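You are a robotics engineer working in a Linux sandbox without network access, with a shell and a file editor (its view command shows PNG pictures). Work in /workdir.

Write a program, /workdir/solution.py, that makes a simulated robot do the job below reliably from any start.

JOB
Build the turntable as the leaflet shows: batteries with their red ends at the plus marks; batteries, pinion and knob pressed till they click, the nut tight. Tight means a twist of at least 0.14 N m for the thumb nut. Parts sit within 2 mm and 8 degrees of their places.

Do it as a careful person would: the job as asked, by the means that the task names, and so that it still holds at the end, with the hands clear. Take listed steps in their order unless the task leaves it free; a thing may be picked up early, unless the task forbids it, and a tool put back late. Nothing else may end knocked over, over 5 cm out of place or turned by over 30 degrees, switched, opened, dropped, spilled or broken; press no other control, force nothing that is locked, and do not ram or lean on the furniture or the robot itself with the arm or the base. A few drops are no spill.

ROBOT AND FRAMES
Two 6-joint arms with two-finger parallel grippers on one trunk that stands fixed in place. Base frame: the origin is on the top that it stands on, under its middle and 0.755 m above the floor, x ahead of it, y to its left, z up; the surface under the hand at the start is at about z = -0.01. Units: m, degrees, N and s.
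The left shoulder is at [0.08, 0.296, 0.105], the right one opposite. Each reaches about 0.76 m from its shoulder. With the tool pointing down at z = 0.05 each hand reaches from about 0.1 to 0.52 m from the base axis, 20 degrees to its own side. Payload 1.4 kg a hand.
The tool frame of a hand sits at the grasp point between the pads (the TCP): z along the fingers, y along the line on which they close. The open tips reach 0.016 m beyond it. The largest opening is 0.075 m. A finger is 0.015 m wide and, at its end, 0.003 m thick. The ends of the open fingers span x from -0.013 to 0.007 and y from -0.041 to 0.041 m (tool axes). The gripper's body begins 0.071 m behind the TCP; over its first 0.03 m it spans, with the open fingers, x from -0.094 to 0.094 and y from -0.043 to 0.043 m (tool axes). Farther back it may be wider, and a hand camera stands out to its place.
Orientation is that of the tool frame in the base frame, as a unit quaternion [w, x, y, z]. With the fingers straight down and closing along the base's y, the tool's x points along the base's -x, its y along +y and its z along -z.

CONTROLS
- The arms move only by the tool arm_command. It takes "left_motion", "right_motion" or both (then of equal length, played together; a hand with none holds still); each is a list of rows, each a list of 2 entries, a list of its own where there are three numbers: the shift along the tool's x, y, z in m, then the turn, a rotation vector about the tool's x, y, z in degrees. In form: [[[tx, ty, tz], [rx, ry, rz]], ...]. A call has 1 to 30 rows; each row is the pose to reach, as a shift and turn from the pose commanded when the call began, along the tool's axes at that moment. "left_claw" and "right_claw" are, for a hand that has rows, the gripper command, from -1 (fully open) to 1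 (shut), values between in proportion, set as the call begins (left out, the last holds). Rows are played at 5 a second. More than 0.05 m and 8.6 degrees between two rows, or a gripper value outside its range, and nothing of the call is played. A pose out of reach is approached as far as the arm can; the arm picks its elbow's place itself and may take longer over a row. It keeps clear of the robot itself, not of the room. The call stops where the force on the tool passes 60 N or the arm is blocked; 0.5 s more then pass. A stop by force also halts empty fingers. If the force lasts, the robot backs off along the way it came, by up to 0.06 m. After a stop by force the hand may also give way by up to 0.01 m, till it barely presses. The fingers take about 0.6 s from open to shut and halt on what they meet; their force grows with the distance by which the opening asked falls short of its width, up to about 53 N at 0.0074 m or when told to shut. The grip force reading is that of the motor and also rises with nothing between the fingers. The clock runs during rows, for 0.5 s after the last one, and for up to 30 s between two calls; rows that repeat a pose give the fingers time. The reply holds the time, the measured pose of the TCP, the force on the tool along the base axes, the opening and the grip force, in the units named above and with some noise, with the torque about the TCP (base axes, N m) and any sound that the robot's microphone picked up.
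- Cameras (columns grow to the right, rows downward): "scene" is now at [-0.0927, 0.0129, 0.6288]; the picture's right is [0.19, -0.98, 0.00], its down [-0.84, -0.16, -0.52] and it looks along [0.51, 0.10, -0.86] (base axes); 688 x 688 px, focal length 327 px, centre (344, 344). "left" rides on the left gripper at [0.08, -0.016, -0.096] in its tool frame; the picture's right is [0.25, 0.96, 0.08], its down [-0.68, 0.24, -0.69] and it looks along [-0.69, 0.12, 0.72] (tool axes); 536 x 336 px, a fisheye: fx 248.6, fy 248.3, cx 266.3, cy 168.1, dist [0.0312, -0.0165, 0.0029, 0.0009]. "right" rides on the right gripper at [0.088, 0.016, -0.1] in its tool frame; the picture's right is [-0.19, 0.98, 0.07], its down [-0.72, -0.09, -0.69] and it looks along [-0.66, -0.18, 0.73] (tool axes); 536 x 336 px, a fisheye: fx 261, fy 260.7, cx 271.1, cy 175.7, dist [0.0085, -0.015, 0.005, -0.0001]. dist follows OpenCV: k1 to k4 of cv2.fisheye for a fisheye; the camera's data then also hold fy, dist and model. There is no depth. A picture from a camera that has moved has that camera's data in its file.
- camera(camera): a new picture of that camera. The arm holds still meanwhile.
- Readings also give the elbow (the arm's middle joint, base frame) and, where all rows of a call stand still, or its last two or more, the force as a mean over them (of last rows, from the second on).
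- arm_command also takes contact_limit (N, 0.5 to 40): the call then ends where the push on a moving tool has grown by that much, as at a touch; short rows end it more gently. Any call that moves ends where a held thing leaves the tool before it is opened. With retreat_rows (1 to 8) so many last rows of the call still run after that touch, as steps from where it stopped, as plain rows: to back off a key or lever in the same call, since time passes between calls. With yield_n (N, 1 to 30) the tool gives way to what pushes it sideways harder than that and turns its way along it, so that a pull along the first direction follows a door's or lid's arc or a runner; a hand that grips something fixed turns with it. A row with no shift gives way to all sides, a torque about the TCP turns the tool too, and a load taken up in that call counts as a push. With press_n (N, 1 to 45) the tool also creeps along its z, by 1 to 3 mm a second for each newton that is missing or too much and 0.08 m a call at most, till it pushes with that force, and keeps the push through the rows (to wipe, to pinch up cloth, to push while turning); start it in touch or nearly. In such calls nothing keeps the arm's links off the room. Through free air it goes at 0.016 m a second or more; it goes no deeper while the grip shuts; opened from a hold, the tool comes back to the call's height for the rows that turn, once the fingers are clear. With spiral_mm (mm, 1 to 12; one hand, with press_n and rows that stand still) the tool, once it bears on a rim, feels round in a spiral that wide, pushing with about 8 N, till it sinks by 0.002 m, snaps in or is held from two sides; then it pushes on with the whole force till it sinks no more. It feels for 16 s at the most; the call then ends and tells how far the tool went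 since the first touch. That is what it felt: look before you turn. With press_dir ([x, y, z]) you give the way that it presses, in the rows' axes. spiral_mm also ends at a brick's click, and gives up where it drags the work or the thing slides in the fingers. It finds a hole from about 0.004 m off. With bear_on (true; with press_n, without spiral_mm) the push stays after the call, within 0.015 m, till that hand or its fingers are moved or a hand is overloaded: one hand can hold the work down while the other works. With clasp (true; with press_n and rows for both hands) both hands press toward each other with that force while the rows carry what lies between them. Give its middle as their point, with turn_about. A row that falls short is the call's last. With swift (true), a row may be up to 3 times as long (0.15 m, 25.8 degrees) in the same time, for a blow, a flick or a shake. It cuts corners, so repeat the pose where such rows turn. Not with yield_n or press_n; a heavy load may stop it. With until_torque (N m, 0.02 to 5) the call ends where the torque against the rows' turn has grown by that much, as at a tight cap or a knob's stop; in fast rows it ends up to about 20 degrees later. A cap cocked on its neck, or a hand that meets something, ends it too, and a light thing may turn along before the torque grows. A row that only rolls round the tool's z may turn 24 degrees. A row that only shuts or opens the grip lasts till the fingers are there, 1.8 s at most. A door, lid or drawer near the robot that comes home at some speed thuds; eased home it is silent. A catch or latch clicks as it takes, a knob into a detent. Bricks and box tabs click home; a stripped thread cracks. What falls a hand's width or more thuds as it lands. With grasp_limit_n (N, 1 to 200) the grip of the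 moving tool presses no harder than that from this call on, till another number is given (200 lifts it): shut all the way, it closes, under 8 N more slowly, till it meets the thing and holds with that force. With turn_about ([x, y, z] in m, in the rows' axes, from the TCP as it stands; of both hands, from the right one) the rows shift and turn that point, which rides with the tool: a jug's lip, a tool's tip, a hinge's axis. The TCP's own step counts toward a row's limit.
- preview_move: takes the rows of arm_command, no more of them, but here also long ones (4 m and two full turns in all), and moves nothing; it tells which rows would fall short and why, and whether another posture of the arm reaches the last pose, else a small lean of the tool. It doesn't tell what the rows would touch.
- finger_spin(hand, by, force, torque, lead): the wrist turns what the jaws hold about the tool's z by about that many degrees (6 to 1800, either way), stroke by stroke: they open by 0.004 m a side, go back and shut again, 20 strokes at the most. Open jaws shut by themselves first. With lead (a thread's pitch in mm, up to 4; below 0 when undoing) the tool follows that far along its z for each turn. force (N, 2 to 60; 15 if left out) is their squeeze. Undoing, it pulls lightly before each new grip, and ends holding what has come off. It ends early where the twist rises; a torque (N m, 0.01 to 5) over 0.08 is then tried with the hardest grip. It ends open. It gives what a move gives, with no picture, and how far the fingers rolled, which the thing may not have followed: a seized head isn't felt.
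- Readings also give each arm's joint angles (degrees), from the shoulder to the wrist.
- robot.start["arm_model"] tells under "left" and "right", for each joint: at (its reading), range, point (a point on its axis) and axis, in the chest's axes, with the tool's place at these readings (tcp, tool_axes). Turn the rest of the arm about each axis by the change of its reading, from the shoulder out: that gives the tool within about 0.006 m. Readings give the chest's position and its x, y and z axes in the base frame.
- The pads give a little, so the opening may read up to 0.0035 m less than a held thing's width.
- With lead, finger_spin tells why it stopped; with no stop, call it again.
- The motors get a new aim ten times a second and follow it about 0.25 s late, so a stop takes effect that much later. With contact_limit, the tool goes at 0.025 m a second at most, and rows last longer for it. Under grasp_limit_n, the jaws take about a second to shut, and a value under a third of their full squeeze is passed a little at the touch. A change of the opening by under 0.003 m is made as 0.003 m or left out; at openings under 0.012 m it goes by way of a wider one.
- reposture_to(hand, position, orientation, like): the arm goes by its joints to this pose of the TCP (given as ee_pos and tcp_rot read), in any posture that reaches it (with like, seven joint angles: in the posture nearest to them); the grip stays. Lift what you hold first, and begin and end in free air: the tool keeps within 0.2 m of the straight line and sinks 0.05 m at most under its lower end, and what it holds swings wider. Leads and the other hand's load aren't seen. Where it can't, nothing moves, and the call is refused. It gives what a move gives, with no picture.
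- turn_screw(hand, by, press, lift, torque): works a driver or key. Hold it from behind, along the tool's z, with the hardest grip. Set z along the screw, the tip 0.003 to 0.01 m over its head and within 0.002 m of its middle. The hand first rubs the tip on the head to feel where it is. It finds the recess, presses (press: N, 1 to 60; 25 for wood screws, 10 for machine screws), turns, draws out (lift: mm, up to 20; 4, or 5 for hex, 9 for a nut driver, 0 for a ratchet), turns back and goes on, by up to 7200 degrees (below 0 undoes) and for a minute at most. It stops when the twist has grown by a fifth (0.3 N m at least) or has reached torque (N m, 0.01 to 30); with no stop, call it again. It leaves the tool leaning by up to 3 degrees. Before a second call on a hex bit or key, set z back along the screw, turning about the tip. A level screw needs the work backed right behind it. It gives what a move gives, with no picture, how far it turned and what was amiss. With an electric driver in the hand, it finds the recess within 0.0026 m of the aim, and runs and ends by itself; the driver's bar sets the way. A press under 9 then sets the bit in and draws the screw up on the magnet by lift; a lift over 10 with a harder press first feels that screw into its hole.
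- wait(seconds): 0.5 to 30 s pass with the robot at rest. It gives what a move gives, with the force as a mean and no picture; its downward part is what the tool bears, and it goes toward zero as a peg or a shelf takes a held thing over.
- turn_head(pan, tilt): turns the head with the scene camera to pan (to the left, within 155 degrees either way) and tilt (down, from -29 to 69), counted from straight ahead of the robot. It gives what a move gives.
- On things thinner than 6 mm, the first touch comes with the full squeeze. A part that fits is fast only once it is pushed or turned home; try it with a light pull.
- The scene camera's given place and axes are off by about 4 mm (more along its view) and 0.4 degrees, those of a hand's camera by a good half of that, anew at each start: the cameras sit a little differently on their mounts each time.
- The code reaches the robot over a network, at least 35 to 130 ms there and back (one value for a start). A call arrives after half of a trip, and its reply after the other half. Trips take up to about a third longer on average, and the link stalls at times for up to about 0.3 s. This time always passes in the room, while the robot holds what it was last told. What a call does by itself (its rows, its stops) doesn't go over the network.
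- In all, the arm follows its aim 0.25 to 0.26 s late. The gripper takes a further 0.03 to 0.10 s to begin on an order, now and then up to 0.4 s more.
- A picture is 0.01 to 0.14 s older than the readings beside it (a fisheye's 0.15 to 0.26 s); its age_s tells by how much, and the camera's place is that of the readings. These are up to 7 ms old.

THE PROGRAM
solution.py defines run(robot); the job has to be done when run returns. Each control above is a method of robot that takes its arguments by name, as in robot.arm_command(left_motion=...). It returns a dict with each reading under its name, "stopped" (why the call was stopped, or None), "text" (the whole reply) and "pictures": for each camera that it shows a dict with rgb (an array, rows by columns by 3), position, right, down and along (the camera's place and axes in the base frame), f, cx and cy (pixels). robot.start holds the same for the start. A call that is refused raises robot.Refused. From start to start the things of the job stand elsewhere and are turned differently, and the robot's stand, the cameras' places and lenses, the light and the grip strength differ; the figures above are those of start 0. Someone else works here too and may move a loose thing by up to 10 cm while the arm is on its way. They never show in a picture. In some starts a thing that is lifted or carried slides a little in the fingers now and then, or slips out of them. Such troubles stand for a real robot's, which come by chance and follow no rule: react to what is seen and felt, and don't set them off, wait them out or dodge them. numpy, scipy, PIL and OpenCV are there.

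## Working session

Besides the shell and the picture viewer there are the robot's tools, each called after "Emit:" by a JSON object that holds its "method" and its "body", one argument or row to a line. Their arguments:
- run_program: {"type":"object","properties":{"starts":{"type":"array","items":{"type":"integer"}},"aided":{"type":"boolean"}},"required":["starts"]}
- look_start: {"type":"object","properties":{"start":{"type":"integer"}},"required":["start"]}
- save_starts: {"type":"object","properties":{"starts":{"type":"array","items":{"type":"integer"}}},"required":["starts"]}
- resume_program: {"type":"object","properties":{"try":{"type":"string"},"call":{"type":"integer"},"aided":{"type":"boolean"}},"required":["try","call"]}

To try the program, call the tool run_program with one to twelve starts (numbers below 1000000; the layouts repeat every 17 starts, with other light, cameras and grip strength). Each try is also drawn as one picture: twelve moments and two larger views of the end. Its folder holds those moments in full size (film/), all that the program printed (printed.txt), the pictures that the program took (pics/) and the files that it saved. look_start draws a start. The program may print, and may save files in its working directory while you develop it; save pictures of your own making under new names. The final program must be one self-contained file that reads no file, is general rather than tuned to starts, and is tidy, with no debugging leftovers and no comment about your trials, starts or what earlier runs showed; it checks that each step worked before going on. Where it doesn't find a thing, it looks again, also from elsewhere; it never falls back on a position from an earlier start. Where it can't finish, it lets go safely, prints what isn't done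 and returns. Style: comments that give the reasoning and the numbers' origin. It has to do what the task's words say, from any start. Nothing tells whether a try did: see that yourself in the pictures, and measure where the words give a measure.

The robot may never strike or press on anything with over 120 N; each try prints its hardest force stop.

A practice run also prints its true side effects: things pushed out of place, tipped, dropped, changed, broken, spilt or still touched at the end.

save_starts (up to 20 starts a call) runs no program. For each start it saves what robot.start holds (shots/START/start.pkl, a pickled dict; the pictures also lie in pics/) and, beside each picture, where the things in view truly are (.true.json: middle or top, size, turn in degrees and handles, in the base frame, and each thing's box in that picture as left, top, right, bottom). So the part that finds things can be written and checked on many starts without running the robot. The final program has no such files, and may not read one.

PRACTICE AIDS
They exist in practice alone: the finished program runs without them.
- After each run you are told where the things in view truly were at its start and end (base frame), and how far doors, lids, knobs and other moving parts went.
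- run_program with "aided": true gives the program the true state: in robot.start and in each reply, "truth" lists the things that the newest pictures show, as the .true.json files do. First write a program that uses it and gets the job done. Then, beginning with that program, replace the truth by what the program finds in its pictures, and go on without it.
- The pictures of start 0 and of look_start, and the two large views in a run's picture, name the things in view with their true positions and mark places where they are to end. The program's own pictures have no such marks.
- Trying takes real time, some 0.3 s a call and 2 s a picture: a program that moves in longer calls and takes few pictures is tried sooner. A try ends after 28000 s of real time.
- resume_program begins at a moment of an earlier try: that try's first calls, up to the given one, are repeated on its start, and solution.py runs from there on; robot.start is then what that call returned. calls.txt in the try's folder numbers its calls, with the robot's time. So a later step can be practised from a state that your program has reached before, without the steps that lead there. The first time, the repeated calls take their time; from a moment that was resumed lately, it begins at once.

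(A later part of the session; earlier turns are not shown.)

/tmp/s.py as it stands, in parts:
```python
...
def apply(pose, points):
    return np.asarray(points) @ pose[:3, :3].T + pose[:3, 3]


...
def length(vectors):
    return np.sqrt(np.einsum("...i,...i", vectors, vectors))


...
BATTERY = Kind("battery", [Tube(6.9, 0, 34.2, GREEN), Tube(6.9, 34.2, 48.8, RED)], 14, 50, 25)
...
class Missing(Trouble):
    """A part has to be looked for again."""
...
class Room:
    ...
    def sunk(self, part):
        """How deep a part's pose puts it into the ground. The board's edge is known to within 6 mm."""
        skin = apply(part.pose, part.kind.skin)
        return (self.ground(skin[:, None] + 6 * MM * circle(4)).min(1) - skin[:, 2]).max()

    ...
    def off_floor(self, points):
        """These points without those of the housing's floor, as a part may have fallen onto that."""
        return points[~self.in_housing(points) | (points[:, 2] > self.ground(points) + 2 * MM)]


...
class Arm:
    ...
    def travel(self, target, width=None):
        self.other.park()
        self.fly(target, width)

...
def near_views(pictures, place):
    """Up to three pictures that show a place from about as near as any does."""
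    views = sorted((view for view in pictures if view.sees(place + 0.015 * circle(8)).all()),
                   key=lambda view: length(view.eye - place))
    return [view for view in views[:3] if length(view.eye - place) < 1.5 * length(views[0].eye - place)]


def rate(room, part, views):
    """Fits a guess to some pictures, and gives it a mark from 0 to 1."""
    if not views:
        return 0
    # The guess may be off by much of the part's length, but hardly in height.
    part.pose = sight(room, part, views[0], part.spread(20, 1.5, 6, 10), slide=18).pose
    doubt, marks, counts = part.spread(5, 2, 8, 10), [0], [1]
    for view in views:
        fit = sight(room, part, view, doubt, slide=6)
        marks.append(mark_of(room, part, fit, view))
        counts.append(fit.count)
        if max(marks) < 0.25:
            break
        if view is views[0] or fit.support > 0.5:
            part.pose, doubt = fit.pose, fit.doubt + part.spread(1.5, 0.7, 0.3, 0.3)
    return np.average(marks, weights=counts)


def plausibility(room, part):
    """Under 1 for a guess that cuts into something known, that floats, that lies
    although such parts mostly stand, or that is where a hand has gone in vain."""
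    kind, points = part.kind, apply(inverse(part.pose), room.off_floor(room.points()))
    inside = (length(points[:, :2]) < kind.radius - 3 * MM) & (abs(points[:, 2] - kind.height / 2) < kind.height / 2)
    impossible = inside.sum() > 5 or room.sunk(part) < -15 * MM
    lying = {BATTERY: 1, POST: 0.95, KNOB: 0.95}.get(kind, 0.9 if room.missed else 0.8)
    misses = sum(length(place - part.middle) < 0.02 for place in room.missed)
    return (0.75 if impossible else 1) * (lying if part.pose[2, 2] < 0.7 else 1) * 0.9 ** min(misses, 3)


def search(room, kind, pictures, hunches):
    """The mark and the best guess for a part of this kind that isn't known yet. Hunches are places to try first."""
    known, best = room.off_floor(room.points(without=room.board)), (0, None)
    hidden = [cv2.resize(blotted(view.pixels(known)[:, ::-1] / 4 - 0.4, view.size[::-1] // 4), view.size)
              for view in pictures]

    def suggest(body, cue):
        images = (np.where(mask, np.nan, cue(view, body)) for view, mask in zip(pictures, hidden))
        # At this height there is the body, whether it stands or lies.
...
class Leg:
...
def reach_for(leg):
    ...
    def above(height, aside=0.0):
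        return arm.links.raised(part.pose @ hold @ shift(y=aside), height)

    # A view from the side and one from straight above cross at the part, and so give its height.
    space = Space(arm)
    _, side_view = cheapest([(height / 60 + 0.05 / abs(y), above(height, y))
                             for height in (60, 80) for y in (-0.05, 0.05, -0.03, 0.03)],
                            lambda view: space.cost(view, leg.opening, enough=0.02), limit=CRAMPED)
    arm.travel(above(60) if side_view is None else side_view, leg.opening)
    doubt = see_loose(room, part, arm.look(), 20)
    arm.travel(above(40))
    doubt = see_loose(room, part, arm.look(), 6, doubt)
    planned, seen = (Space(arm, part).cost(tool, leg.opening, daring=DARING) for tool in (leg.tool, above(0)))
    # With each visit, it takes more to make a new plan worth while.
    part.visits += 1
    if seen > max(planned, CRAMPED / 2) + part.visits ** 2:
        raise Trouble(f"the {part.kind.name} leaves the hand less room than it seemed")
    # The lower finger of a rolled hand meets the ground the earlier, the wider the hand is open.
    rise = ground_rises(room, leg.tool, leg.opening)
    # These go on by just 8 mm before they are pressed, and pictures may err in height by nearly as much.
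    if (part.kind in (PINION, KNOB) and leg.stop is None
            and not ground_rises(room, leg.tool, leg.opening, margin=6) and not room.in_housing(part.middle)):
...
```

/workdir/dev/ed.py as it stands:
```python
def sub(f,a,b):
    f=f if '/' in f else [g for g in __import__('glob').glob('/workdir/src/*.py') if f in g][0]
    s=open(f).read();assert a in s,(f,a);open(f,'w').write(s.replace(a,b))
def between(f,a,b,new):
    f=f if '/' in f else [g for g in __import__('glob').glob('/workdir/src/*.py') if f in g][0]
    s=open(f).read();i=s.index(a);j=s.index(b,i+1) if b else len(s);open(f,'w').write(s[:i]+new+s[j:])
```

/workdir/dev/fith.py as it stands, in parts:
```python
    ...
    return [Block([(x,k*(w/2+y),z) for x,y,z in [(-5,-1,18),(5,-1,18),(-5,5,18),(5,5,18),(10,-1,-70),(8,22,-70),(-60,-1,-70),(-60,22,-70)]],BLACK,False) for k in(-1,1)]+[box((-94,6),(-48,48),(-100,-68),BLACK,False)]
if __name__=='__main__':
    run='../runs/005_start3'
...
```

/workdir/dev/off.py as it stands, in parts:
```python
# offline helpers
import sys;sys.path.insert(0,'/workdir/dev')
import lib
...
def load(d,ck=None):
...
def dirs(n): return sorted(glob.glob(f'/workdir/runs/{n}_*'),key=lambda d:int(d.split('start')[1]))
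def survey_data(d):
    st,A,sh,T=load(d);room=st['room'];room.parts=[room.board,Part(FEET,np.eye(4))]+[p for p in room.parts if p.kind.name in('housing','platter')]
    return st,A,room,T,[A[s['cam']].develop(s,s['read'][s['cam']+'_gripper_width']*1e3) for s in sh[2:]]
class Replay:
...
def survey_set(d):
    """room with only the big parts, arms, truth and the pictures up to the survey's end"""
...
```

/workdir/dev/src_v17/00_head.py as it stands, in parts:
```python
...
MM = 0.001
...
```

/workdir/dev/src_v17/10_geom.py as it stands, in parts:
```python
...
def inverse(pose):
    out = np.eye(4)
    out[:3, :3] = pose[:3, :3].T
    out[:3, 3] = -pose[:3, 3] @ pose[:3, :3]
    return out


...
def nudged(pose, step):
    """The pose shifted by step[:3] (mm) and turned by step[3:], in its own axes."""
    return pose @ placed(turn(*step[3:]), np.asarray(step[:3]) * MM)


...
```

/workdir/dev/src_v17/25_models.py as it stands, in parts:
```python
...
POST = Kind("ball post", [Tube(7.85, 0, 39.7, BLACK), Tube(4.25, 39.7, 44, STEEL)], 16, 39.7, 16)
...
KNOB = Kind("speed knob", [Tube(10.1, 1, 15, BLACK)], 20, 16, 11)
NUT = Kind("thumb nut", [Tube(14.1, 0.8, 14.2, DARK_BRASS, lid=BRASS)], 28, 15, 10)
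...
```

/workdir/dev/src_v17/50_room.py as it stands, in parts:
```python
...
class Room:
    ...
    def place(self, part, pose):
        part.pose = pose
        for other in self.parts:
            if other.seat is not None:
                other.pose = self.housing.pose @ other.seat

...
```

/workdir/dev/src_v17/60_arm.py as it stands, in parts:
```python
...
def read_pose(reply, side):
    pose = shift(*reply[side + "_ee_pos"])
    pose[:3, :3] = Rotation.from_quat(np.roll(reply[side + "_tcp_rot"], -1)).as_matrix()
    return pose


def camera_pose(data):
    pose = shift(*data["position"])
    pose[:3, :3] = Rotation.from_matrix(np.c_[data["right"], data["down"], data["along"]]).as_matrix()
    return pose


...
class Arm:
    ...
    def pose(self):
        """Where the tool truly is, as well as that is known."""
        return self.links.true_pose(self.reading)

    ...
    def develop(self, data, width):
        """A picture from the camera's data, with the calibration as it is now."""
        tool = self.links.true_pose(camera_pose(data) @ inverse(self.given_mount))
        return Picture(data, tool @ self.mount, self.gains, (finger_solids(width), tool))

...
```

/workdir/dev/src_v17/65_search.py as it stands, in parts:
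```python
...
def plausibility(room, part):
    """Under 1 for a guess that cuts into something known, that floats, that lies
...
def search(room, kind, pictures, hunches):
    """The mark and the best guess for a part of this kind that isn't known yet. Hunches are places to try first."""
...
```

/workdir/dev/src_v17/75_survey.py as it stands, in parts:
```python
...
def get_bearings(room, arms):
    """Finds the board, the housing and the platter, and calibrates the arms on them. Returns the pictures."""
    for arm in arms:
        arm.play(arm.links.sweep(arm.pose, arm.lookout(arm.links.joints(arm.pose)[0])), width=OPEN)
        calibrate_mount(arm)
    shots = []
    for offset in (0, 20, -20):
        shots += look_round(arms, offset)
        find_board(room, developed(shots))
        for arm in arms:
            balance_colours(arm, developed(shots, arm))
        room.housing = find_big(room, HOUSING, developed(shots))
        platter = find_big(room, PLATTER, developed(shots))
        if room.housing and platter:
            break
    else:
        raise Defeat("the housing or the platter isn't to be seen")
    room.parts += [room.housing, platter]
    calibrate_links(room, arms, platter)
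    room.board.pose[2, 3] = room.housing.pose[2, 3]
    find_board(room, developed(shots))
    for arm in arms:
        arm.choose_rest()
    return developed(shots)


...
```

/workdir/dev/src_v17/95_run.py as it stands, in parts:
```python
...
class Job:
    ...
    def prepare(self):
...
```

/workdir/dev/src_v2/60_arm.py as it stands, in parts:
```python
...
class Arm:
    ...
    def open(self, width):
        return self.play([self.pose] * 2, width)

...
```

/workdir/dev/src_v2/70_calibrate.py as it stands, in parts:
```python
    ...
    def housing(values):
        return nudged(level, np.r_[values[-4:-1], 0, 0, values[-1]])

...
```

View /tmp/a.png

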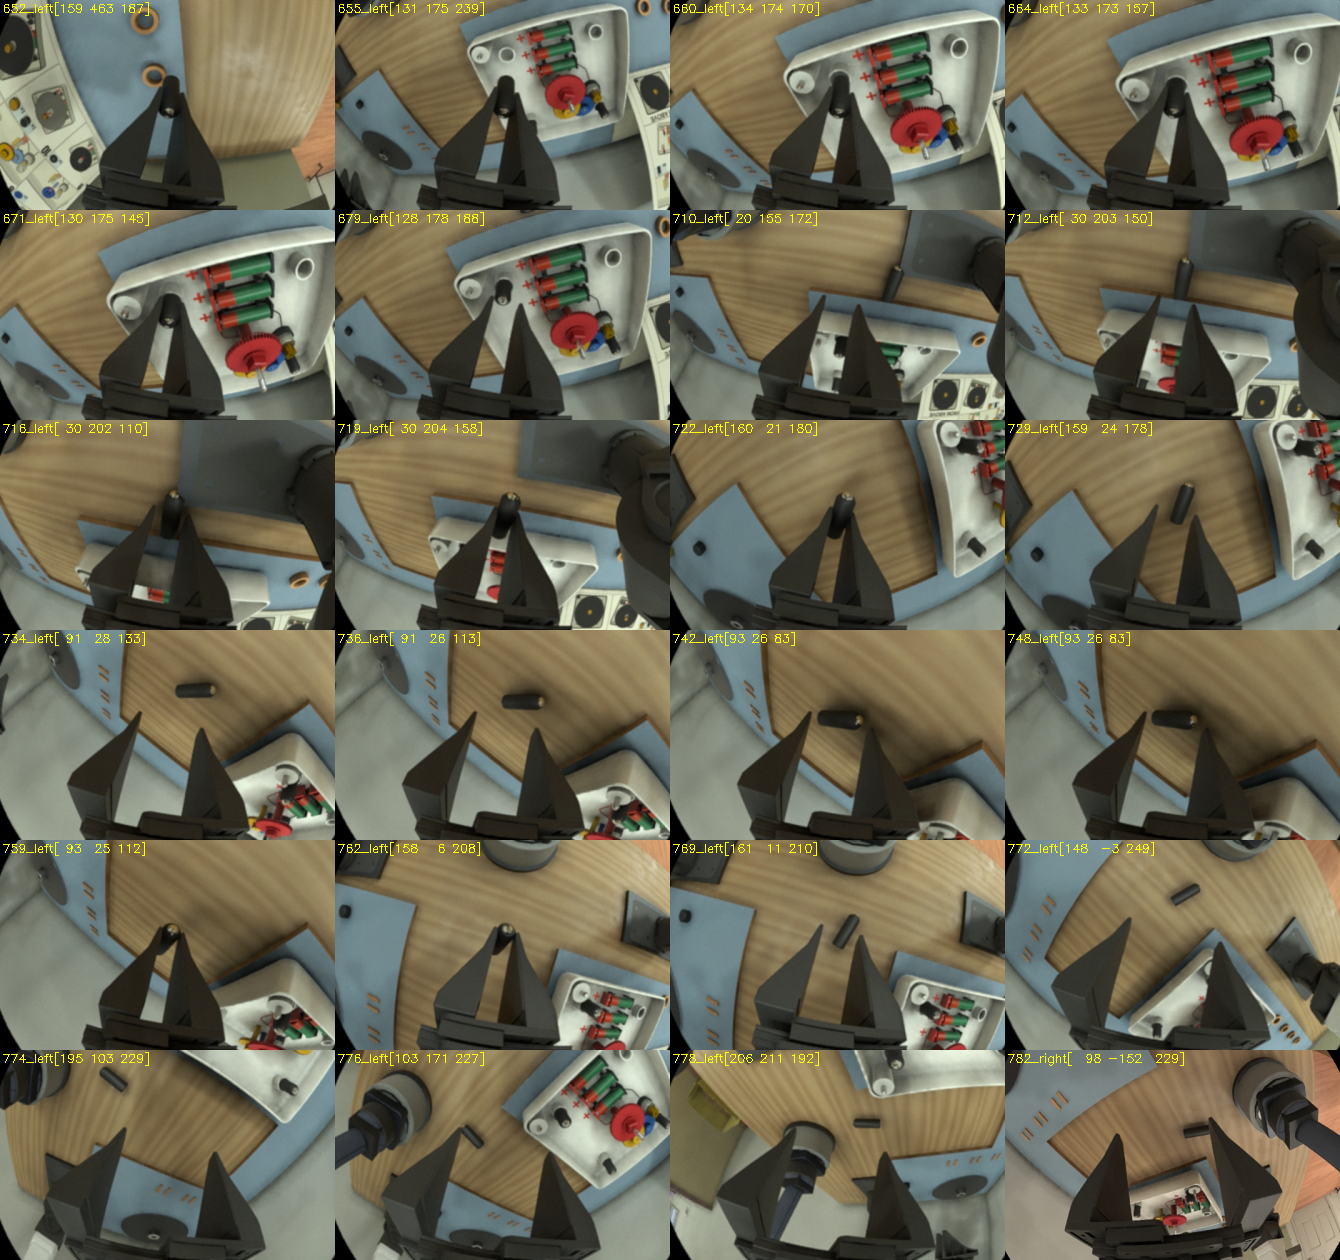

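```bash
cd /workdir && cat runs/073_start301/pics/772_left.json | head -c 700; echo; ls runs/073_start301/pics | head -8; cat > dev/replay.py <<'E'
# rebuilds the calibration of a tidy run from its pictures
import sys;sys.path.insert(0,'/workdir/dev')
from off import *
import json
def pic(f):
    j=json.load(open(f[:-3]+'json'));j['rgb']=cv2.imread(f)[...,::-1].copy();return j
def files(d): return sorted(glob.glob(d+'/pics/*.png'),key=lambda f:int(f.split('/')[-1].split('_')[0]))
class Fake:
    class Refused(Exception): pass
    def __init__(s,d,start):
        s.start=start;s.fs=[f for f in files(d) if not f.split('/')[-1].startswith('000')];s.state={k:v for k,v in start.items() if k!='pictures'}
        s.pose={k:read_pose(start,k) for k in('left','right')};s.mount={k:inverse(s.pose[k])@camera_pose(start['pictures'][k]) for k in s.pose}
    def reply(s):
        for k,p in s.pose.items():
            s.state[k+'_ee_pos']=p[:3,3];s.state[k+'_tcp_rot']=np.roll(Rotation.from_matrix(p[:3,:3]).as_quat(),1)
        return dict(s.state,stopped=None,text='')
    def arm_command(s,**o):
        for k in s.pose:
            if k+'_motion' in o: t,r=o[k+'_motion'][-1];s.pose[k]=nudged(s.pose[k],np.r_[np.array(t)/MM,r])
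            if k+'_claw' in o: s.state[k+'_gripper_width']=(1-o[k+'_claw'])*.0375
        return s.reply()
    def preview_move(s,**o): return s.reply()
    def turn_head(s,**o): return s.reply()
    def camera(s,camera):
        f=next(f for f in s.fs if camera in f.split('/')[-1]);s.fs.remove(f);j=pic(f);s.last=f
        if camera in s.pose: s.pose[camera]=camera_pose(j)@inverse(s.mount[camera])
        return dict(s.reply(),pictures={camera:j})
if __name__=='__main__':
    d=sys.argv[1];r=Fake(d,pickle.load(open(f"/workdir/shots/{d.split('start')[1]}/start.pkl",'rb')))
    job=Job(r);job.prepare();print(r.last)
    for p in job.room.parts: print(p.kind.name,(p.middle*1e3).round())
    for a in job.arms: a.robot=None
    pickle.dump(job,open(d+'/ck0.pkl','wb'))
E
grep -l "no free way" runs/0[5-7]*/log.txt | while read f; do echo $f $(grep -c "TROUBLE there is no free way" $f); done; sed -n '1,/^def close_ups/p' src/75_survey.py | head -75; grep -n "^SURE" src/*
```

```text
{"position": [0.1482, -0.003, 0.2491], "right": [-0.6612, 0.741, 0.1179], "down": [0.7372, 0.6124, 0.2856], "along": [0.1394, 0.2757, -0.9511], "f": 271.2, "cx": 282.0, "cy": 163.6, "fy": 271.0, "dist": [0.0276, -0.037, 0.0074, 0.0003], "model": "fisheye", "age_s": 0.22}
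000_left.json
000_left.png
000_right.json
000_right.png
000_scene.json
000_scene.png
002_left.json
002_left.png
runs/050_start62/log.txt 1
runs/050_start63/log.txt 1
runs/050_start65/log.txt 1
runs/051_start79/log.txt 1
runs/052_start36/log.txt 2
runs/052_start50/log.txt 1
runs/052_start67/log.txt 7
runs/052_start84/log.txt 6
runs/071_start266/log.txt 1


# ----------------------------------------------------------------------------
# Getting to know the table.
# ----------------------------------------------------------------------------

def look_round(arms, offset):
    """Pictures from the lookouts, as (arm, data). The right arm only turns its hand toward its wall."""
    lookouts = {"left": [(swivel, 0) for swivel in (-70, -50, -25, 0, 25, 50, 75, 100)],
                "right": [(70, 0), (50, 0), (25, 0), (10, -90), (10, -45), (0, 0)]}
    shots = []
    for arm in arms:
        for swivel, yaw in lookouts[arm.side]:
            view = arm.lookout(swivel, yaw + offset)
            arm.play(arm.links.sweep(arm.pose, view) + [view])
            arm.look()
            shots.append((arm, arm.data))
    return shots


def developed(shots, only=None):
    return [arm.develop(data, OPEN) for arm, data in shots if only in (arm, None)]


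def get_bearings(room, arms):
    """Finds the board, the housing and the platter, and calibrates the arms on them. Returns the pictures."""
    for arm in arms:
        arm.play(arm.links.sweep(arm.pose, arm.lookout(arm.links.joints(arm.pose)[0])), width=OPEN)
        calibrate_mount(arm)
    shots = []
    for offset in (0, 20, -20):
        shots += look_round(arms, offset)
        find_board(room, developed(shots))
        for arm in arms:
            balance_colours(arm, developed(shots, arm))
        room.housing = find_big(room, HOUSING, developed(shots))
        platter = find_big(room, PLATTER, developed(shots))
        if room.housing and platter:
            break
    else:
        raise Defeat("the housing or the platter isn't to be seen")
    room.parts += [room.housing, platter]
    calibrate_links(room, arms, platter)
    room.board.pose[2, 3] = room.housing.pose[2, 3]
    find_board(room, developed(shots))
    for arm in arms:
        arm.choose_rest()
    return developed(shots)


def photograph(arms, point, height, side=UP):
    """A list with a picture of a point, taken from about this side; empty if no arm gets there."""
    for arm in sorted(arms, key=lambda arm: length(arm.links.base - point)):
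        options, space = [], Space(arm)
        for yaw, pitch, roll, angle in itertools.product(
                range(-120, 121, 20), (-20, 0, 20, 35), (-25, 0, 25), (22, 32)):
            view = viewpoint(arm, point, height, yaw, pitch, roll, angle)
            off_side = angle_between((view @ arm.mount)[:3, 3] - point, side)
            options.append((length(np.array([off_side / 25, pitch / 25, roll / 25, yaw / 150])) ** 2, view))
        _, view = cheapest(options, lambda view: 2 * space.cost(view, OPEN, enough=0.025), limit=2 * CRAMPED)
        if view is not None:
            with contextlib.suppress(Trouble):
                arm.travel(view, OPEN)
                return [arm.look()]
    log('no view', point)
    return []


def survey(room, arms, stagger=0.0):
    """Pictures all over the open table, in a winding order. Each covers about 0.15 m each way."""
    spots = np.array([(x, y + stagger, 0) for row, y in enumerate(np.linspace(-0.5, 0.5, 8))
                      for x in np.linspace(-0.27, 0.1, 4)[::(-1) ** row] - stagger / 2])
    spots = [spot for spot in apply(room.board.pose, spots)
             if room.is_open(spot) and all(length((spot - arm.links.base)[:2]) > 0.09 for arm in arms)]
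    return [picture for spot in spots for picture in photograph(arms, spot, 0.125)]
src/65_search.py:7:SURE = 0.62  # parts get marks from about 0.5 up, shadows and other things up to 0.6
```

Emit:
{"method": "save_starts", "body": {
  "starts": [301]
}}

```text
shots/301: start.pkl, pics/000_scene.true.json, pics/000_right.true.json, pics/000_left.true.json
```

```bash
cd /workdir && time python dev/replay.py runs/073_start301 2>&1 | tail -24
```

```text
Traceback (most recent call last):
  File "/workdir/dev/replay.py", line 30, in <module>
    job=Job(r);job.prepare();print(r.last)
               ~~~~~~~~~~~^^
  File "/workdir/src/95_run.py", line 28, in prepare
    find(room, arms, kind, pictures)
    ~~~~^^^^^^^^^^^^^^^^^^^^^^^^^^^^
  File "/workdir/src/75_survey.py", line 158, in find
    pictures += survey(room, arms, 0.07 * np.cos(attempt))
                ~~~~~~^^^^^^^^^^^^^^^^^^^^^^^^^^^^^^^^^^^^
  File "/workdir/src/75_survey.py", line 75, in survey
    return [picture for spot in spots for picture in photograph(arms, spot, 0.125)]
                                                     ~~~~~~~~~~^^^^^^^^^^^^^^^^^^^
  File "/workdir/src/75_survey.py", line 64, in photograph
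    return [arm.look()]
            ~~~~~~~~^^
  File "/workdir/src/60_arm.py", line 52, in look
    self.data = self.robot.camera(camera=self.side)["pictures"][self.side]
                ~~~~~~~~~~~~~~~~~^^^^^^^^^^^^^^^^^^
  File "/workdir/dev/replay.py", line 25, in camera
    f=next(f for f in s.fs if camera in f.split('/')[-1]);s.fs.remove(f);j=pic(f);s.last=f
StopIteration
real	2m16.071s
user	2m14.848s
sys	0m0.605s
```

```bash
cd /workdir && grep "^FIND" /tmp/off.log | cut -c1-90 | head -24; sed -i 's/job=Job(r);job.prepare();print(r.last)/job=Job(r);get_bearings(job.room,job.arms);print(r.last)/' dev/replay.py && time python dev/replay.py runs/073_start301 2>&1 | tail -6; cat > /tmp/t3.py <<'E'
import sys;sys.path.insert(0,'dev')
from replay import *
job=pickle.load(open('runs/073_start301/ck0.pkl','rb'));room=job.room;A={a.side:a for a in job.arms}
for f in sorted(glob.glob('runs/071_start267/ck*.pkl'),key=lambda f:int(f.split('ck')[-1][:-4])):
    o=pickle.load(open(f,'rb'))
    if len(o.seats)==4: break
room.parts+=[p for p in o.room.parts if p.seat is not None or p.kind in(KNOB,NUT)];room.place(room.housing,room.housing.pose)
room.missed=[np.array([.14,.0,.015])]
P=[A[f.split('_')[-1][:-4]].develop(pic(f),75) for f in files('runs/073_start301')[-5:]]
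r0=lib.rate
def rate(room,part,views):
    m=r0(room,part,views)
    if m>.45: print(round(m,2),round(plausibility(room,part),2),len(views),(part.middle*1e3).round(),part.pose[:3,2].round(2))
    return m
lib.rate=rate
m,p=search(room,POST,P,[]);print(m,p.middle,p.pose[:3,2])
E
python /tmp/t3.py; grep ^search /tmp/off.log
```

```text
FIND red gear 0 0.7 [245.59 449.52   8.85] [0.03 0.   1.  ]
FIND blue gear 0 0.75 [248.54 588.54  10.16] [ 0.03 -0.01  1.  ]
FIND yellow gear 0 0.66 [208.34 386.1    6.16] [ 0.04 -0.01  1.  ]
FIND battery 0 0.93 [296.76 -60.4   -3.5 ] [ 0.95  0.31 -0.04]
FIND battery 0 0.8 [ 439.94 -133.      5.95] [-0.4   0.92  0.02]
FIND battery 0 0.88 [401.06 -37.2    8.38] [ 0.07  1.   -0.01]
FIND ball post 0 0.88 [225.31 510.19  23.18] [ 0.01 -0.01  1.  ]
FIND ball post 0 0.92 [171.36 448.79  22.34] [ 0.   -0.01  1.  ]
FIND ball post 0 0.7 [169.32 541.22  24.54] [0.02 0.02 1.  ]
FIND ball post 0 0.45 [ 258.68 -364.5     9.85] [-0.95 -0.31 -0.1 ]
FIND ball post 1 0.45 [ 258.68 -364.5     9.85] [-0.95 -0.31 -0.1 ]
FIND ball post 2 0.45 [ 258.68 -364.5     9.85] [-0.95 -0.31 -0.1 ]
runs/073_start301/pics/094_right.png
board [315. 150.   5.]
feet [ 0.  0. 30.]
housing [267. 191.  44.]
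platter [ 334. -339.   10.]
0.67 0.95 3 [128.  14.   1.] [-0.95  0.31  0.01]
0.67 0.95 3 [127.  13.   0.] [-0.95  0.3  -0.02]
0.66 0.95 3 [131.  13.   1.] [ 0.95 -0.31 -0.03]
0.6355987032611531 [0.13 0.01 0.  ] [-0.95  0.31  0.01]
search ball post [142.5   10.    -8.29] 0.6355987032611531
real	0m37.465s
user	0m36.795s
sys	0m0.487s
```

```bash
cd /workdir && sed -i 's/np.array(\[.14,.0,.015\])/np.array([.135,.01,.01])/' /tmp/t3.py && time python /tmp/t3.py; grep ^search /tmp/off.log | cut -c1-70; sed -n 1,126p src/65_search.py | grep -n "def \|^[A-Z]"; sed -n '/^def patches/,/^def /p' src/65_search.py; sed -n '/^def sight/,/^def /p' src/*.py
```

```text
0.67 0.86 3 [128.  14.   1.] [-0.95  0.31  0.01]
0.67 0.86 3 [127.  13.   0.] [-0.95  0.3  -0.02]
0.66 0.86 3 [131.  13.   1.] [ 0.95 -0.31 -0.03]
0.7 0.86 3 [127.  14.   1.] [-0.95  0.3  -0.03]
0.6 0.86 3 [131.  12.   1.] [ 0.95 -0.31 -0.03]
0.47 1.0 1 [-23. 402.  14.] [-0.02 -0.01  1.  ]
0.69 0.86 3 [127.  14.   0.] [-0.95  0.3  -0.03]
0.65 0.86 3 [131.  13.   1.] [ 0.95 -0.32 -0.04]
0.52 0.95 2 [-78. -79.  -5.] [-0.99  0.12  0.08]
0.65 0.86 3 [127.  14.   1.] [-0.95  0.31  0.  ]
0.7 0.86 3 [127.  14.   1.] [-0.95  0.3  -0.02]
0.6020274320975996 [0.13 0.01 0.  ] [-0.95  0.3  -0.03]
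search ball post [142.5   10.    -8.29] 0.5720388329350378
search ball post [ 132.5  -112.5     0.71] 0.5720388329350378
search ball post [115.    20.    -8.29] 0.6020274320975996
search ball post [262.5  225.     7.71] 0.6020274320975996
search ball post [185.   395.     0.71] 0.6020274320975996
search ball post [187.5  450.     0.71] 0.6020274320975996
search ball post [187.5  470.     0.71] 0.6020274320975996
search ball post [130.   262.5   -8.29] 0.6020274320975996
search ball post [185.   415.     0.71] 0.6020274320975996
search ball post [-20.   405.    -8.29] 0.6020274320975996
search ball post [  90.   -157.5    -8.29] 0.6020274320975996
search ball post [142.5   12.5   -8.29] 0.6020274320975996
search ball post [212.5   77.5   -8.29] 0.6020274320975996
search ball post [ 160.   -155.      0.71] 0.6020274320975996
search ball post [265.    75.    -8.29] 0.6020274320975996
search ball post [220.   127.5    7.71] 0.6020274320975996
search ball post [237.5   77.5   -8.29] 0.6020274320975996
search ball post [ 402.5  -245.      0.71] 0.6020274320975996
search ball post [-67.5  -97.5   -8.29] 0.6020274320975996
search ball post [112.5   22.5   -8.29] 0.6020274320975996
search ball post [287.5   72.5   -8.29] 0.6020274320975996
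search ball post [ 192.5  -287.5     0.71] 0.6020274320975996
search ball post [307.5   72.5   -8.29] 0.6020274320975996
search ball post [145.    95.     0.71] 0.6020274320975996
7:SURE = 0.62  # parts get marks from about 0.5 up, shadows and other things up to 0.6
8:CELL = 2.5 * MM
9:TABLE = np.mgrid[-0.1:0.7:CELL, -0.65:0.85:CELL, 0:1].transpose(1, 2, 3, 0)[:, :, 0]
12:def from_above(pictures, images, heights):
30:def around(reach):
36:def find_board(room, pictures):
45:    def match(yaw):
55:def balance_colours(arm, pictures):
64:def patches(room, seen, radius, count):
77:def blotted(cells, shape):
84:def sight(room, part, picture, doubt, slide=0, nudge=np.zeros(6)):
97:def sight_big(room, part, picture):
107:def find_big(room, kind, pictures):
125:def resemblance(room, part, pose, picture):
def patches(room, seen, radius, count):
    """The places where a round patch of this radius stands out most in a view from above."""
    distance = np.hypot(*around(radius + 0.015)) * MM
    inside, outside = distance < radius, (distance > radius) & (distance < radius + 0.015)
    score = cv2.filter2D(seen * room.is_open(TABLE), -1, inside / inside.sum() - outside / outside.sum())
    places = []
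    for _ in range(count):
        place = TABLE[np.unravel_index(score.argmax(), score.shape)]
        places.append(place + room.ground(place) * UP)
        score[length(TABLE - place) < radius + 0.012] = -1
    return places


def blotted(cells, shape):
def sight(room, part, picture, doubt, slide=0, nudge=np.zeros(6)):
    """Fits a part near its last pose, after a nudge and after sliding its outline by up to so many px."""
    solids, others = part.kind.solids, [picture.hand, *room.beside(part)]
    start, reaches = nudged(part.pose, nudge), (6, 4, 2.5)
    if slide:
        start = slid(picture, solids, start, others, slide)
        # If the outline fits best over there, the part may well be there.
        doubt = doubt + np.outer(*[difference(part.pose, start)] * 2)
    if slide > 20:
        reaches = (10, *reaches)
    return Fit(picture, solids, part.pose, doubt, others, reaches, start)


def sight_big(room, part, picture):
real	0m15.359s
user	0m15.235s
sys	0m0.095s
```

```bash
cd /workdir && cat > /tmp/e.py <<'E'
import sys;sys.path.insert(0,'dev')
from ed import *
sub('65','''    return np.average(marks, weights=counts)
''','''    # The survey sees all of the table from within 0.3 m. From farther off, many a dark spot passes for a part.
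    return np.average(marks, weights=counts) * min(1, 0.3 / length(views[0].eye - part.middle))
''')
between('65','def plausibility','def search','''def plausibility(room, part):
    """Under 1 for a guess that cuts into something known, that floats, that lies although such parts
    mostly stand, that is where a hand has gone in vain, or that is far from where the part was lost."""
    kind, points = part.kind, apply(inverse(part.pose), room.off_floor(room.points()))
    inside = (length(points[:, :2]) < kind.radius - 3 * MM) & (abs(points[:, 2] - kind.height / 2) < kind.height / 2)
    impossible = inside.sum() > 5 or room.sunk(part) < -15 * MM
    lying = {BATTERY: 1, POST: 0.95, KNOB: 0.95}.get(kind, 0.9 if room.missed else 0.8)
    misses = sum(length(place - part.middle) < 0.02 for place in room.missed)
    astray = min((length(place - part.middle) for place in room.missed), default=0) > 0.2
    return 0.75 ** impossible * lying ** (part.pose[2, 2] < 0.7) * 0.9 ** min(misses, 3) * 0.85 ** astray


''')
sub('85','''    arm.travel(above(60) if side_view is None else side_view, leg.opening)
''','''    try:
        arm.travel(above(60) if side_view is None else side_view, leg.opening)
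    except Trouble:
        # It has most likely been seen wrongly.
        raise Missing(part, "can't be got at") from None
''')
E
python /tmp/e.py && python dev/build.py /tmp/s.py | tail -1; python /tmp/t3.py | tail -4
cat > /tmp/t4.py <<'E'
import sys;sys.path.insert(0,'dev')
from off import *
for d in dirs('071')+dirs('069'):
    try: st,room,T,P=survey_set(d.split('/')[-1])
    except Exception as e: continue
    D=[(length(near_views(P,np.array(t['centre']))[0].eye-t['centre']),t['name']) for t in T if t['name'] in KINDS_BY_NAME]
    job=pickle.load(open(sorted(glob.glob(d+'/ck*.pkl'),key=lambda f:int(f.split('ck')[-1][:-4]))[0],'rb'))
    D=[(round(float(length(near_views(P,p.middle)[0].eye-p.middle)),3),p.kind.name) for p in job.room.parts[4:]]
    print(d[-3:],sorted(D)[-3:])
E
python /tmp/t4.py; for r in 055 058 059 069 071; do W=400 dev/odd $r | grep "^ball post.*down"; done | cut -c1-150
```

```text
2492 lines
0.65 0.86 3 [131.  13.   1.] [ 0.95 -0.32 -0.04]
0.65 0.86 3 [127.  14.   1.] [-0.95  0.31  0.  ]
0.7 0.86 3 [127.  14.   1.] [-0.95  0.3  -0.02]
0.6020274320975996 [0.13 0.01 0.  ] [-0.95  0.3  -0.03]
235 [(0.255, 'yellow gear'), (0.257, 'speed knob'), (0.258, 'battery')]
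236 [(0.243, 'battery'), (0.244, 'battery'), (0.257, 'blue gear')]
256 [(0.243, 'speed knob'), (0.247, 'ball post'), (0.256, 'pinion')]
266 [(0.257, 'battery'), (0.258, 'battery'), (0.262, 'battery')]
267 [(0.261, 'blue gear'), (0.283, 'thumb nut'), (0.3, 'battery')]
268 [(0.265, 'battery'), (0.271, 'speed knob'), (0.28, 'yellow gear')]
278 [(0.256, 'battery'), (0.259, 'battery'), (0.26, 'pinion')]
291 [(0.252, 'battery'), (0.254, 'battery'), (0.256, 'pinion')]
305 [(0.25, 'battery'), (0.255, 'battery'), (0.288, 'battery')]
240 [(0.251, 'battery'), (0.251, 'pinion'), (0.257, 'battery')]
243 [(0.252, 'speed knob'), (0.26, 'battery'), (0.261, 'battery')]
247 [(0.242, 'red gear'), (0.255, 'ball post'), (0.268, 'battery')]
251 [(0.258, 'speed knob'), (0.265, 'motor'), (0.279, 'battery')]
259 [(0.244, 'yellow gear'), (0.247, 'red gear'), (0.258, 'speed knob')]
262 [(0.259, 'battery'), (0.259, 'thumb nut'), (0.271, 'battery')]
263 [(0.252, 'battery'), (0.252, 'speed knob'), (0.28, 'ball post')]
265 [(0.248, 'battery'), (0.25, 'battery'), (0.272, 'thumb nut')]
272 [(0.264, 'blue gear'), (0.265, 'pinion'), (0.271, 'battery')]
275 [(0.251, 'red gear'), (0.258, 'battery'), (0.26, 'battery')]
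ball post #682 m.53 m.71 g rel20.3 down10.2 m.88 load0.53
ball post #788 m.74 m.67 g OOR#809 rel4.5 down9.1 m.3 TROUBLE the ball post isn't where it was ends0.4/0.9 ends0.4/1.0 ends0.6/0.8 load0.48
ball post #678 m.76 m.9 g rel13.7 down1.1 m.88 load0.81
ball post #801 m.7 m.7 g rel13.5 down3.6 m.95 load0.77
ball post #676 m.53 m.68 g rel4.7 down11.5 OOR#708 TROUBLE a pose was out of reach load0.43
ball post #680 m.71 m.8 g rel25.6 down2.5 m.88 load0.79
ball post #675 m.7 m.63 g OOR#691 TROUBLE a pose was out of reach OOR#692 rel8.1 down5.4 m.74 load0.87
ball post #646 m.77 m.74 g rel13.6 down4.0 m.81 load0.72
ball post #656 m.8 m.85 g rel19.3 down4.0 m.91 load0.78
```

```bash
cd /workdir && cp -r src dev/src_v18 && dev/fat "troubles=14" && wc -l solution.py
```

```text
2691 solution.py
```

Emit:
{"method": "run_program", "body": {
  "starts": [318,335,352,319,336,323,340,357,325,310,330,314]
}}

```text
start 318: the program ran to its end; ended at 1545 s after 1047 calls; force stops 0; side effects: none; picture: runs/075_start318/film.png
truly, at the start (base frame, m): motor middle [0.232, 0.018, 0.008], turned -53.0 degrees; blue gear middle [0.25, 0.589, 0.008], turned 155.0 degrees; yellow gear middle [0.21, 0.385, 0.008], turned -78.0 degrees; red gear middle [0.248, 0.45, 0.01], turned -14.0 degrees; ball post middle [0.116, 0.189, 0.0], turned -96.0 degrees; ball post middle [0.229, 0.511, 0.024], turned 20.0 degrees; ball post middle [0.173, 0.447, 0.024], turned 170.0 degrees; ball post middle [0.175, 0.542, 0.024], turned 88.0 degrees; platter middle [0.334, -0.337, 0.012], turned -12.0 degrees; pinion middle [0.153, -0.024, -0.002], turned 144.0 degrees; battery middle [0.438, -0.131, 0.008], turned 113.0 degrees; battery middle [0.297, -0.059, -0.001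], turned 17.0 degrees; battery middle [0.4, -0.035, 0.008], turned 85.0 degrees; thumb nut middle [0.119, -0.354, 0.008], turned 0.0 degrees; speed knob middle [0.161, -0.237, 0.009], turned 60.0 degrees; turntable leaflet middle [0.406, 0.506, 0.133], turned -93.0 degrees
truly, at the end (base frame, m): ball post middle [0.198, 0.134, 0.03], turned -13.0 degrees; platter middle [0.267, 0.192, 0.064], turned 152.0 degrees; battery middle [0.19, 0.197, 0.018], turned -93.0 degrees; thumb nut middle [0.267, 0.192, 0.083], turned -138.0 degrees; speed knob middle [0.179, 0.108, 0.051], turned 172.0 degrees; turntable leaflet middle [0.406, 0.506, 0.133], turned -93.0 degrees; turntable housing middle [0.267, 0.192, 0.044], turned -93.0 degrees; blue backdrop board middle [0.316, 0.146, 0.001], turned -93.0 degrees
The battery has clicked home.
The battery has clicked home.
The battery has clicked home.
The motor is in its place.
The pinion has clicked home.
The blue gear is in its place.
The yellow gear is in its place.
The red gear is in its place.
The ball post is in its place.
The ball post is in its place.
The ball post is in its place.
The ball post is in its place.
The platter is in its place.
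The speed knob has clicked home.
Trying again, as the thumb nut leaves the hand less room than it seemed.
The nut holds a twist that reads 0.38 N m.
The thumb nut is in its place.
built

start 335: the program ran to its end; ended at 1572 s after 1112 calls; force stops 0; side effects: none; picture: runs/075_start335/film.png
truly, at the start (base frame, m): motor middle [0.232, 0.018, 0.008], turned -53.0 degrees; blue gear middle [0.25, 0.589, 0.008], turned 155.0 degrees; yellow gear middle [0.21, 0.385, 0.008], turned -78.0 degrees; red gear middle [0.248, 0.45, 0.01], turned -14.0 degrees; ball post middle [0.106, 0.186, 0.0], turned -96.0 degrees; ball post middle [0.229, 0.511, 0.024], turned 20.0 degrees; ball post middle [0.173, 0.447, 0.024], turned 170.0 degrees; ball post middle [0.174, 0.542, 0.024], turned 88.0 degrees; platter middle [0.334, -0.337, 0.012], turned -12.0 degrees; pinion middle [0.153, -0.024, -0.002], turned 144.0 degrees; battery middle [0.438, -0.131, 0.008], turned 113.0 degrees; battery middle [0.297, -0.059, -0.001], turned 17.0 degrees; battery middle [0.4, -0.035, 0.008], turned 85.0 degrees; thumb nut middle [0.119, -0.354, 0.008], turned 0.0 degrees; speed knob middle [0.161, -0.237, 0.009], turned 60.0 degrees; turntable leaflet middle [0.406, 0.506, 0.133], turned -93.0 degrees
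truly, at the end (base frame, m): ball post middle [0.198, 0.133, 0.03], turned -13.0 degrees; platter middle [0.268, 0.192, 0.064], turned 154.0 degrees; battery middle [0.189, 0.196, 0.018], turned -92.0 degrees; thumb nut middle [0.267, 0.192, 0.083], turned -158.0 degrees; speed knob middle [0.179, 0.107, 0.051], turned 72.0 degrees; turntable leaflet middle [0.406, 0.506, 0.133], turned -93.0 degrees; turntable housing middle [0.267, 0.192, 0.044], turned -93.0 degrees; blue backdrop board middle [0.315, 0.146, 0.001], turned -93.0 degrees
The battery has clicked home.
The battery has clicked home.
The battery has clicked home.
The motor is in its place.
The pinion has clicked home.
The blue gear is in its place.
The yellow gear is in its place.
The red gear is in its place.
The ball post is in its place.
The ball post is in its place.
The ball post is in its place.
The ball post is in its place.
The platter is in its place.
The speed knob has clicked home.
Trying again, as the thumb nut leaves the hand less room than it seemed.
The nut holds a twist that reads 0.43 N m.
The thumb nut is in its place.
built

start 352: the program ran to its end; ended at 1820 s after 1107 calls; force stops 0; side effects: none; picture: runs/075_start352/film.png
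truly, at the start (base frame, m): motor middle [0.232, 0.018, 0.008], turned -53.0 degrees; blue gear middle [0.25, 0.589, 0.008], turned 155.0 degrees; yellow gear middle [0.21, 0.385, 0.008], turned -78.0 degrees; red gear middle [0.248, 0.45, 0.01], turned -14.0 degrees; ball post middle [0.113, 0.189, 0.0], turned -94.0 degrees; ball post middle [0.229, 0.511, 0.024], turned 20.0 degrees; ball post middle [0.173, 0.447, 0.024], turned 170.0 degrees; ball post middle [0.175, 0.542, 0.024], turned 88.0 degrees; platter middle [0.334, -0.337, 0.012], turned -12.0 degrees; pinion middle [0.153, -0.024, -0.002], turned 144.0 degrees; battery middle [0.438, -0.131, 0.008], turned 113.0 degrees; battery middle [0.297, -0.059, -0.001], turned 17.0 degrees; battery middle [0.4, -0.035, 0.008], turned 85.0 degrees; thumb nut middle [0.119, -0.354, 0.008], turned 0.0 degrees; speed knob middle [0.161, -0.237, 0.009], turned 60.0 degrees; turntable leaflet middle [0.406, 0.506, 0.133], turned -93.0 degrees
truly, at the end (base frame, m): ball post middle [0.199, 0.132, 0.03], turned -25.0 degrees; platter middle [0.268, 0.191, 0.064], turned 155.0 degrees; battery middle [0.19, 0.195, 0.018], turned -93.0 degrees; thumb nut middle [0.267, 0.191, 0.083], turned 178.0 degrees; speed knob middle [0.179, 0.107, 0.051], turned 172.0 degrees; turntable leaflet middle [0.406, 0.506, 0.133], turned -93.0 degrees; turntable housing middle [0.267, 0.191, 0.044], turned -93.0 degrees; blue backdrop board middle [0.316, 0.146, 0.001], turned -93.0 degrees
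The battery has clicked home.
The battery has clicked home.
The battery has clicked home.
The motor is in its place.
The pinion has clicked home.
The blue gear is in its place.
The yellow gear is in its place.
The red gear is in its place.
The ball post is in its place.
The ball post is in its place.
The ball post is in its place.
Trying again, as the ball post isn't where it was.
The ball post is in its place.
The platter is in its place.
The speed knob has clicked home.
The nut holds a twist that reads 0.41 N m.
The thumb nut is in its place.
built

start 319: the simulator could not run this start; take another

start 336: the simulator could not run this start; take another

start 323: the simulator could not run this start; take another

start 340: the simulator could not run this start; take another

start 357: the simulator could not run this start; take another

start 325: the program ran to its end; ended at 1357 s after 955 calls; force stops 0; side effects: none; picture: runs/075_start325/film.png
truly, at the start (base frame, m): blue gear middle [0.018, 0.524, 0.003], turned -24.0 degrees; yellow gear middle [0.238, 0.374, 0.012], turned 179.0 degrees; red gear middle [0.237, 0.462, 0.013], turned 143.0 degrees; ball post middle [0.173, 0.408, 0.028], turned 10.0 degrees; ball post middle [0.146, 0.425, 0.028], turned 131.0 degrees; ball post middle [0.138, 0.506, 0.028], turned 140.0 degrees; ball post middle [0.223, 0.602, 0.028], turned -10.0 degrees; platter middle [0.374, -0.292, 0.016], turned 16.0 degrees; battery middle [0.467, -0.15, 0.012], turned 152.0 degrees; battery middle [0.161, 0.015, 0.003], turned 70.0 degrees; battery middle [0.476, -0.03, 0.012], turned 36.0 degrees; thumb nut middle [0.184, -0.273, 0.009], turned 135.0 degrees; speed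 knob middle [0.313, -0.132, 0.013], turned -165.0 degrees; turntable leaflet middle [0.372, 0.552, 0.137], turned -85.0 degrees; turntable housing middle [0.276, 0.223, 0.048], turned -85.0 degrees; blue backdrop board middle [0.329, 0.184, 0.005], turned -85.0 degrees
truly, at the end (base frame, m): motor middle [0.304, 0.276, 0.027], turned 145.0 degrees; ball post middle [0.336, 0.29, 0.034], turned -35.0 degrees; ball post middle [0.205, 0.279, 0.034], turned -53.0 degrees; platter middle [0.276, 0.222, 0.068], turned 161.0 degrees; battery middle [0.224, 0.218, 0.023], turned -85.0 degrees; battery middle [0.198, 0.216, 0.023], turned -84.0 degrees; thumb nut middle [0.276, 0.222, 0.087], turned 31.0 degrees; speed knob middle [0.199, 0.127, 0.055], turned 115.0 degrees; turntable leaflet middle [0.372, 0.552, 0.137], turned -85.0 degrees; turntable housing middle [0.276, 0.222, 0.048], turned -85.0 degrees; blue backdrop board middle [0.329, 0.184, 0.005], turned -85.0 degrees; carton leaflet middle [0.259, -0.272, -0.207], turned -175.0 degrees
The battery has clicked home.
The battery has clicked home.
The battery has clicked home.
The motor is in its place.
The pinion has clicked home.
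The blue gear is in its place.
The yellow gear is in its place.
The red gear is in its place.
The ball post is in its place.
The ball post is in its place.
The ball post is in its place.
The ball post is in its place.
The platter is in its place.
The speed knob has clicked home.
The nut holds a twist that reads 0.38 N m.
The thumb nut is in its place.
built

start 310: the simulator could not run this start; take another

start 330: the simulator could not run this start; take another

start 314: the program ran to its end; ended at 1380 s after 936 calls; force stops 0; side effects: none; picture: runs/075_start314/film.png
truly, at the start (base frame, m): motor middle [0.184, -0.146, 0.015], turned -137.0 degrees; blue gear middle [0.292, 0.321, 0.006], turned -135.0 degrees; yellow gear middle [0.316, 0.534, 0.006], turned 114.0 degrees; red gear middle [0.31, 0.433, 0.008], turned -58.0 degrees; ball post middle [0.238, 0.329, 0.022], turned 26.0 degrees; ball post middle [0.249, 0.431, 0.022], turned 50.0 degrees; ball post middle [0.204, 0.197, 0.022], turned 11.0 degrees; ball post middle [0.23, 0.55, 0.022], turned -145.0 degrees; platter middle [0.407, -0.337, 0.01], turned 22.0 degrees; pinion middle [0.274, -0.059, -0.004], turned 90.0 degrees; battery middle [0.482, -0.112, 0.006], turned -27.0 degrees; battery middle [0.15, -0.264, 0.004], turned 4.0 degrees; battery middle [0.496, -0.05, 0.006], turned -173.0 degrees; thumb nut middle [0.391, -0.089, -0.002], turned -102.0 degrees; speed knob middle [0.385, 0.0, -0.002], turned 96.0 degrees; turntable housing middle [0.316, 0.161, 0.042], turned -94.0 degrees
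truly, at the end (base frame, m): ball post middle [0.377, 0.095, 0.028], turned -18.0 degrees; ball post middle [0.255, 0.228, 0.028], turned -180.0 degrees; platter middle [0.316, 0.161, 0.062], turned 60.0 degrees; battery middle [0.238, 0.167, 0.016], turned -94.0 degrees; thumb nut middle [0.316, 0.161, 0.082], turned 134.0 degrees; speed knob middle [0.226, 0.079, 0.049], turned 79.0 degrees; turntable leaflet middle [0.461, 0.471, 0.132], turned -94.0 degrees; turntable housing middle [0.316, 0.161, 0.042], turned -94.0 degrees; blue backdrop board middle [0.363, 0.114, 0.0], turned -94.0 degrees
The battery has clicked home.
The battery has clicked home.
The battery has clicked home.
The motor is in its place.
The pinion has clicked home.
The blue gear is in its place.
The yellow gear is in its place.
The red gear is in its place.
The ball post is in its place.
The ball post is in its place.
The ball post is in its place.
The ball post is in its place.
The platter is in its place.
The speed knob has clicked home.
The nut holds a twist that reads 0.38 N m.
The thumb nut is in its place.
built
```

```bash
cd /workdir && python dev/build.py && grep -nE "\b(log|show|truth_of|checkpoint|on_trouble|open|pickle)\(" solution.py | grep -v "np\.log\|is_open"; grep -niE "truth|trial|debug|todo|practice|earlier run|layout|start [0-9]" solution.py; awk 'length>120' solution.py | wc -l; sed -n 1,22p solution.py; python -m pyflakes solution.py 2>&1 | head -5; W=170 dev/odd 075 | grep "TROUBLE\|pop\|down" | cut -c1-170
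```

```text
undefined set() unused set()
unused in cast {'lying'}
unused in outline {'eye'}
2492 lines
0
"""Builds the display turntable."""
import contextlib
import functools
import heapq
import itertools
import re

import cv2
import numpy as np
from scipy.optimize import least_squares
from scipy.spatial import ConvexHull, KDTree
from scipy.spatial.transform import Rotation

cv2.setNumThreads(1)

MM = 0.001
UP = np.array([0.0, 0.0, 1.0])


# ----------------------------------------------------------------------------
# Poses are 4 x 4 matrices; lengths are in m and angles in degrees.
# ----------------------------------------------------------------------------
python3.13: No module named pyflakes
battery #212 m.8 m.34 g rel1.3 down0.6 m.84 load0.83
ball post #617 m.81 m.78 g rel26.4 down4.2 m.9 load0.77
thumb nut #831 m.77 m.87 TROUBLE the thumb nut leaves the hand less room than it seemed
ball post #597 m.56 m.37 g rel1.4 down7.9 m.71 load0.39
thumb nut #866 m.8 m.94 TROUBLE the thumb nut leaves the hand less room than it seemed
thumb nut #906 m.76 m.86 g g g rel2.0 down4.4 m.69 load0.88
ball post #604 m.11 TROUBLE the ball post isn't where it was ball post 0 0.32; ball post 1 0.34; ball post 2 0.32; ball post 3 0.43; ball post 4 0.42; ball post 5 0.52; e
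ball post #717 m.75 m.85 g rel15.3 down2.8 m.88 load0.78
```

```bash
cd /workdir && cat > /tmp/e.py <<'E'
import sys;sys.path.insert(0,'dev')
from ed import *
sub('00','"""Builds the display turntable."""','''"""Builds the display turntable.

Parts are found by fitting models of them to the hand cameras' pictures, after the arms have been calibrated
on the housing. Each part is brought to its seat in the leaflet's order, felt in, and pressed or screwed home.
A click, a picture or the twist tells that it sits. A part that has been moved or has fallen is looked for again.
"""''')
E
python /tmp/e.py && python dev/build.py | tail -1 && python -c "import solution" && head -7 solution.py && cp -r src dev/src_v19 && cp solution.py dev/tidy_076.py
```

```text
2497 lines
"""Builds the display turntable.

Parts are found by fitting models of them to the hand cameras' pictures, after the arms have been calibrated
on the housing. Each part is brought to its seat in the leaflet's order, felt in, and pressed or screwed home.
A click, a picture or the twist tells that it sits. A part that has been moved or has fallen is looked for again.
"""
import contextlib
```

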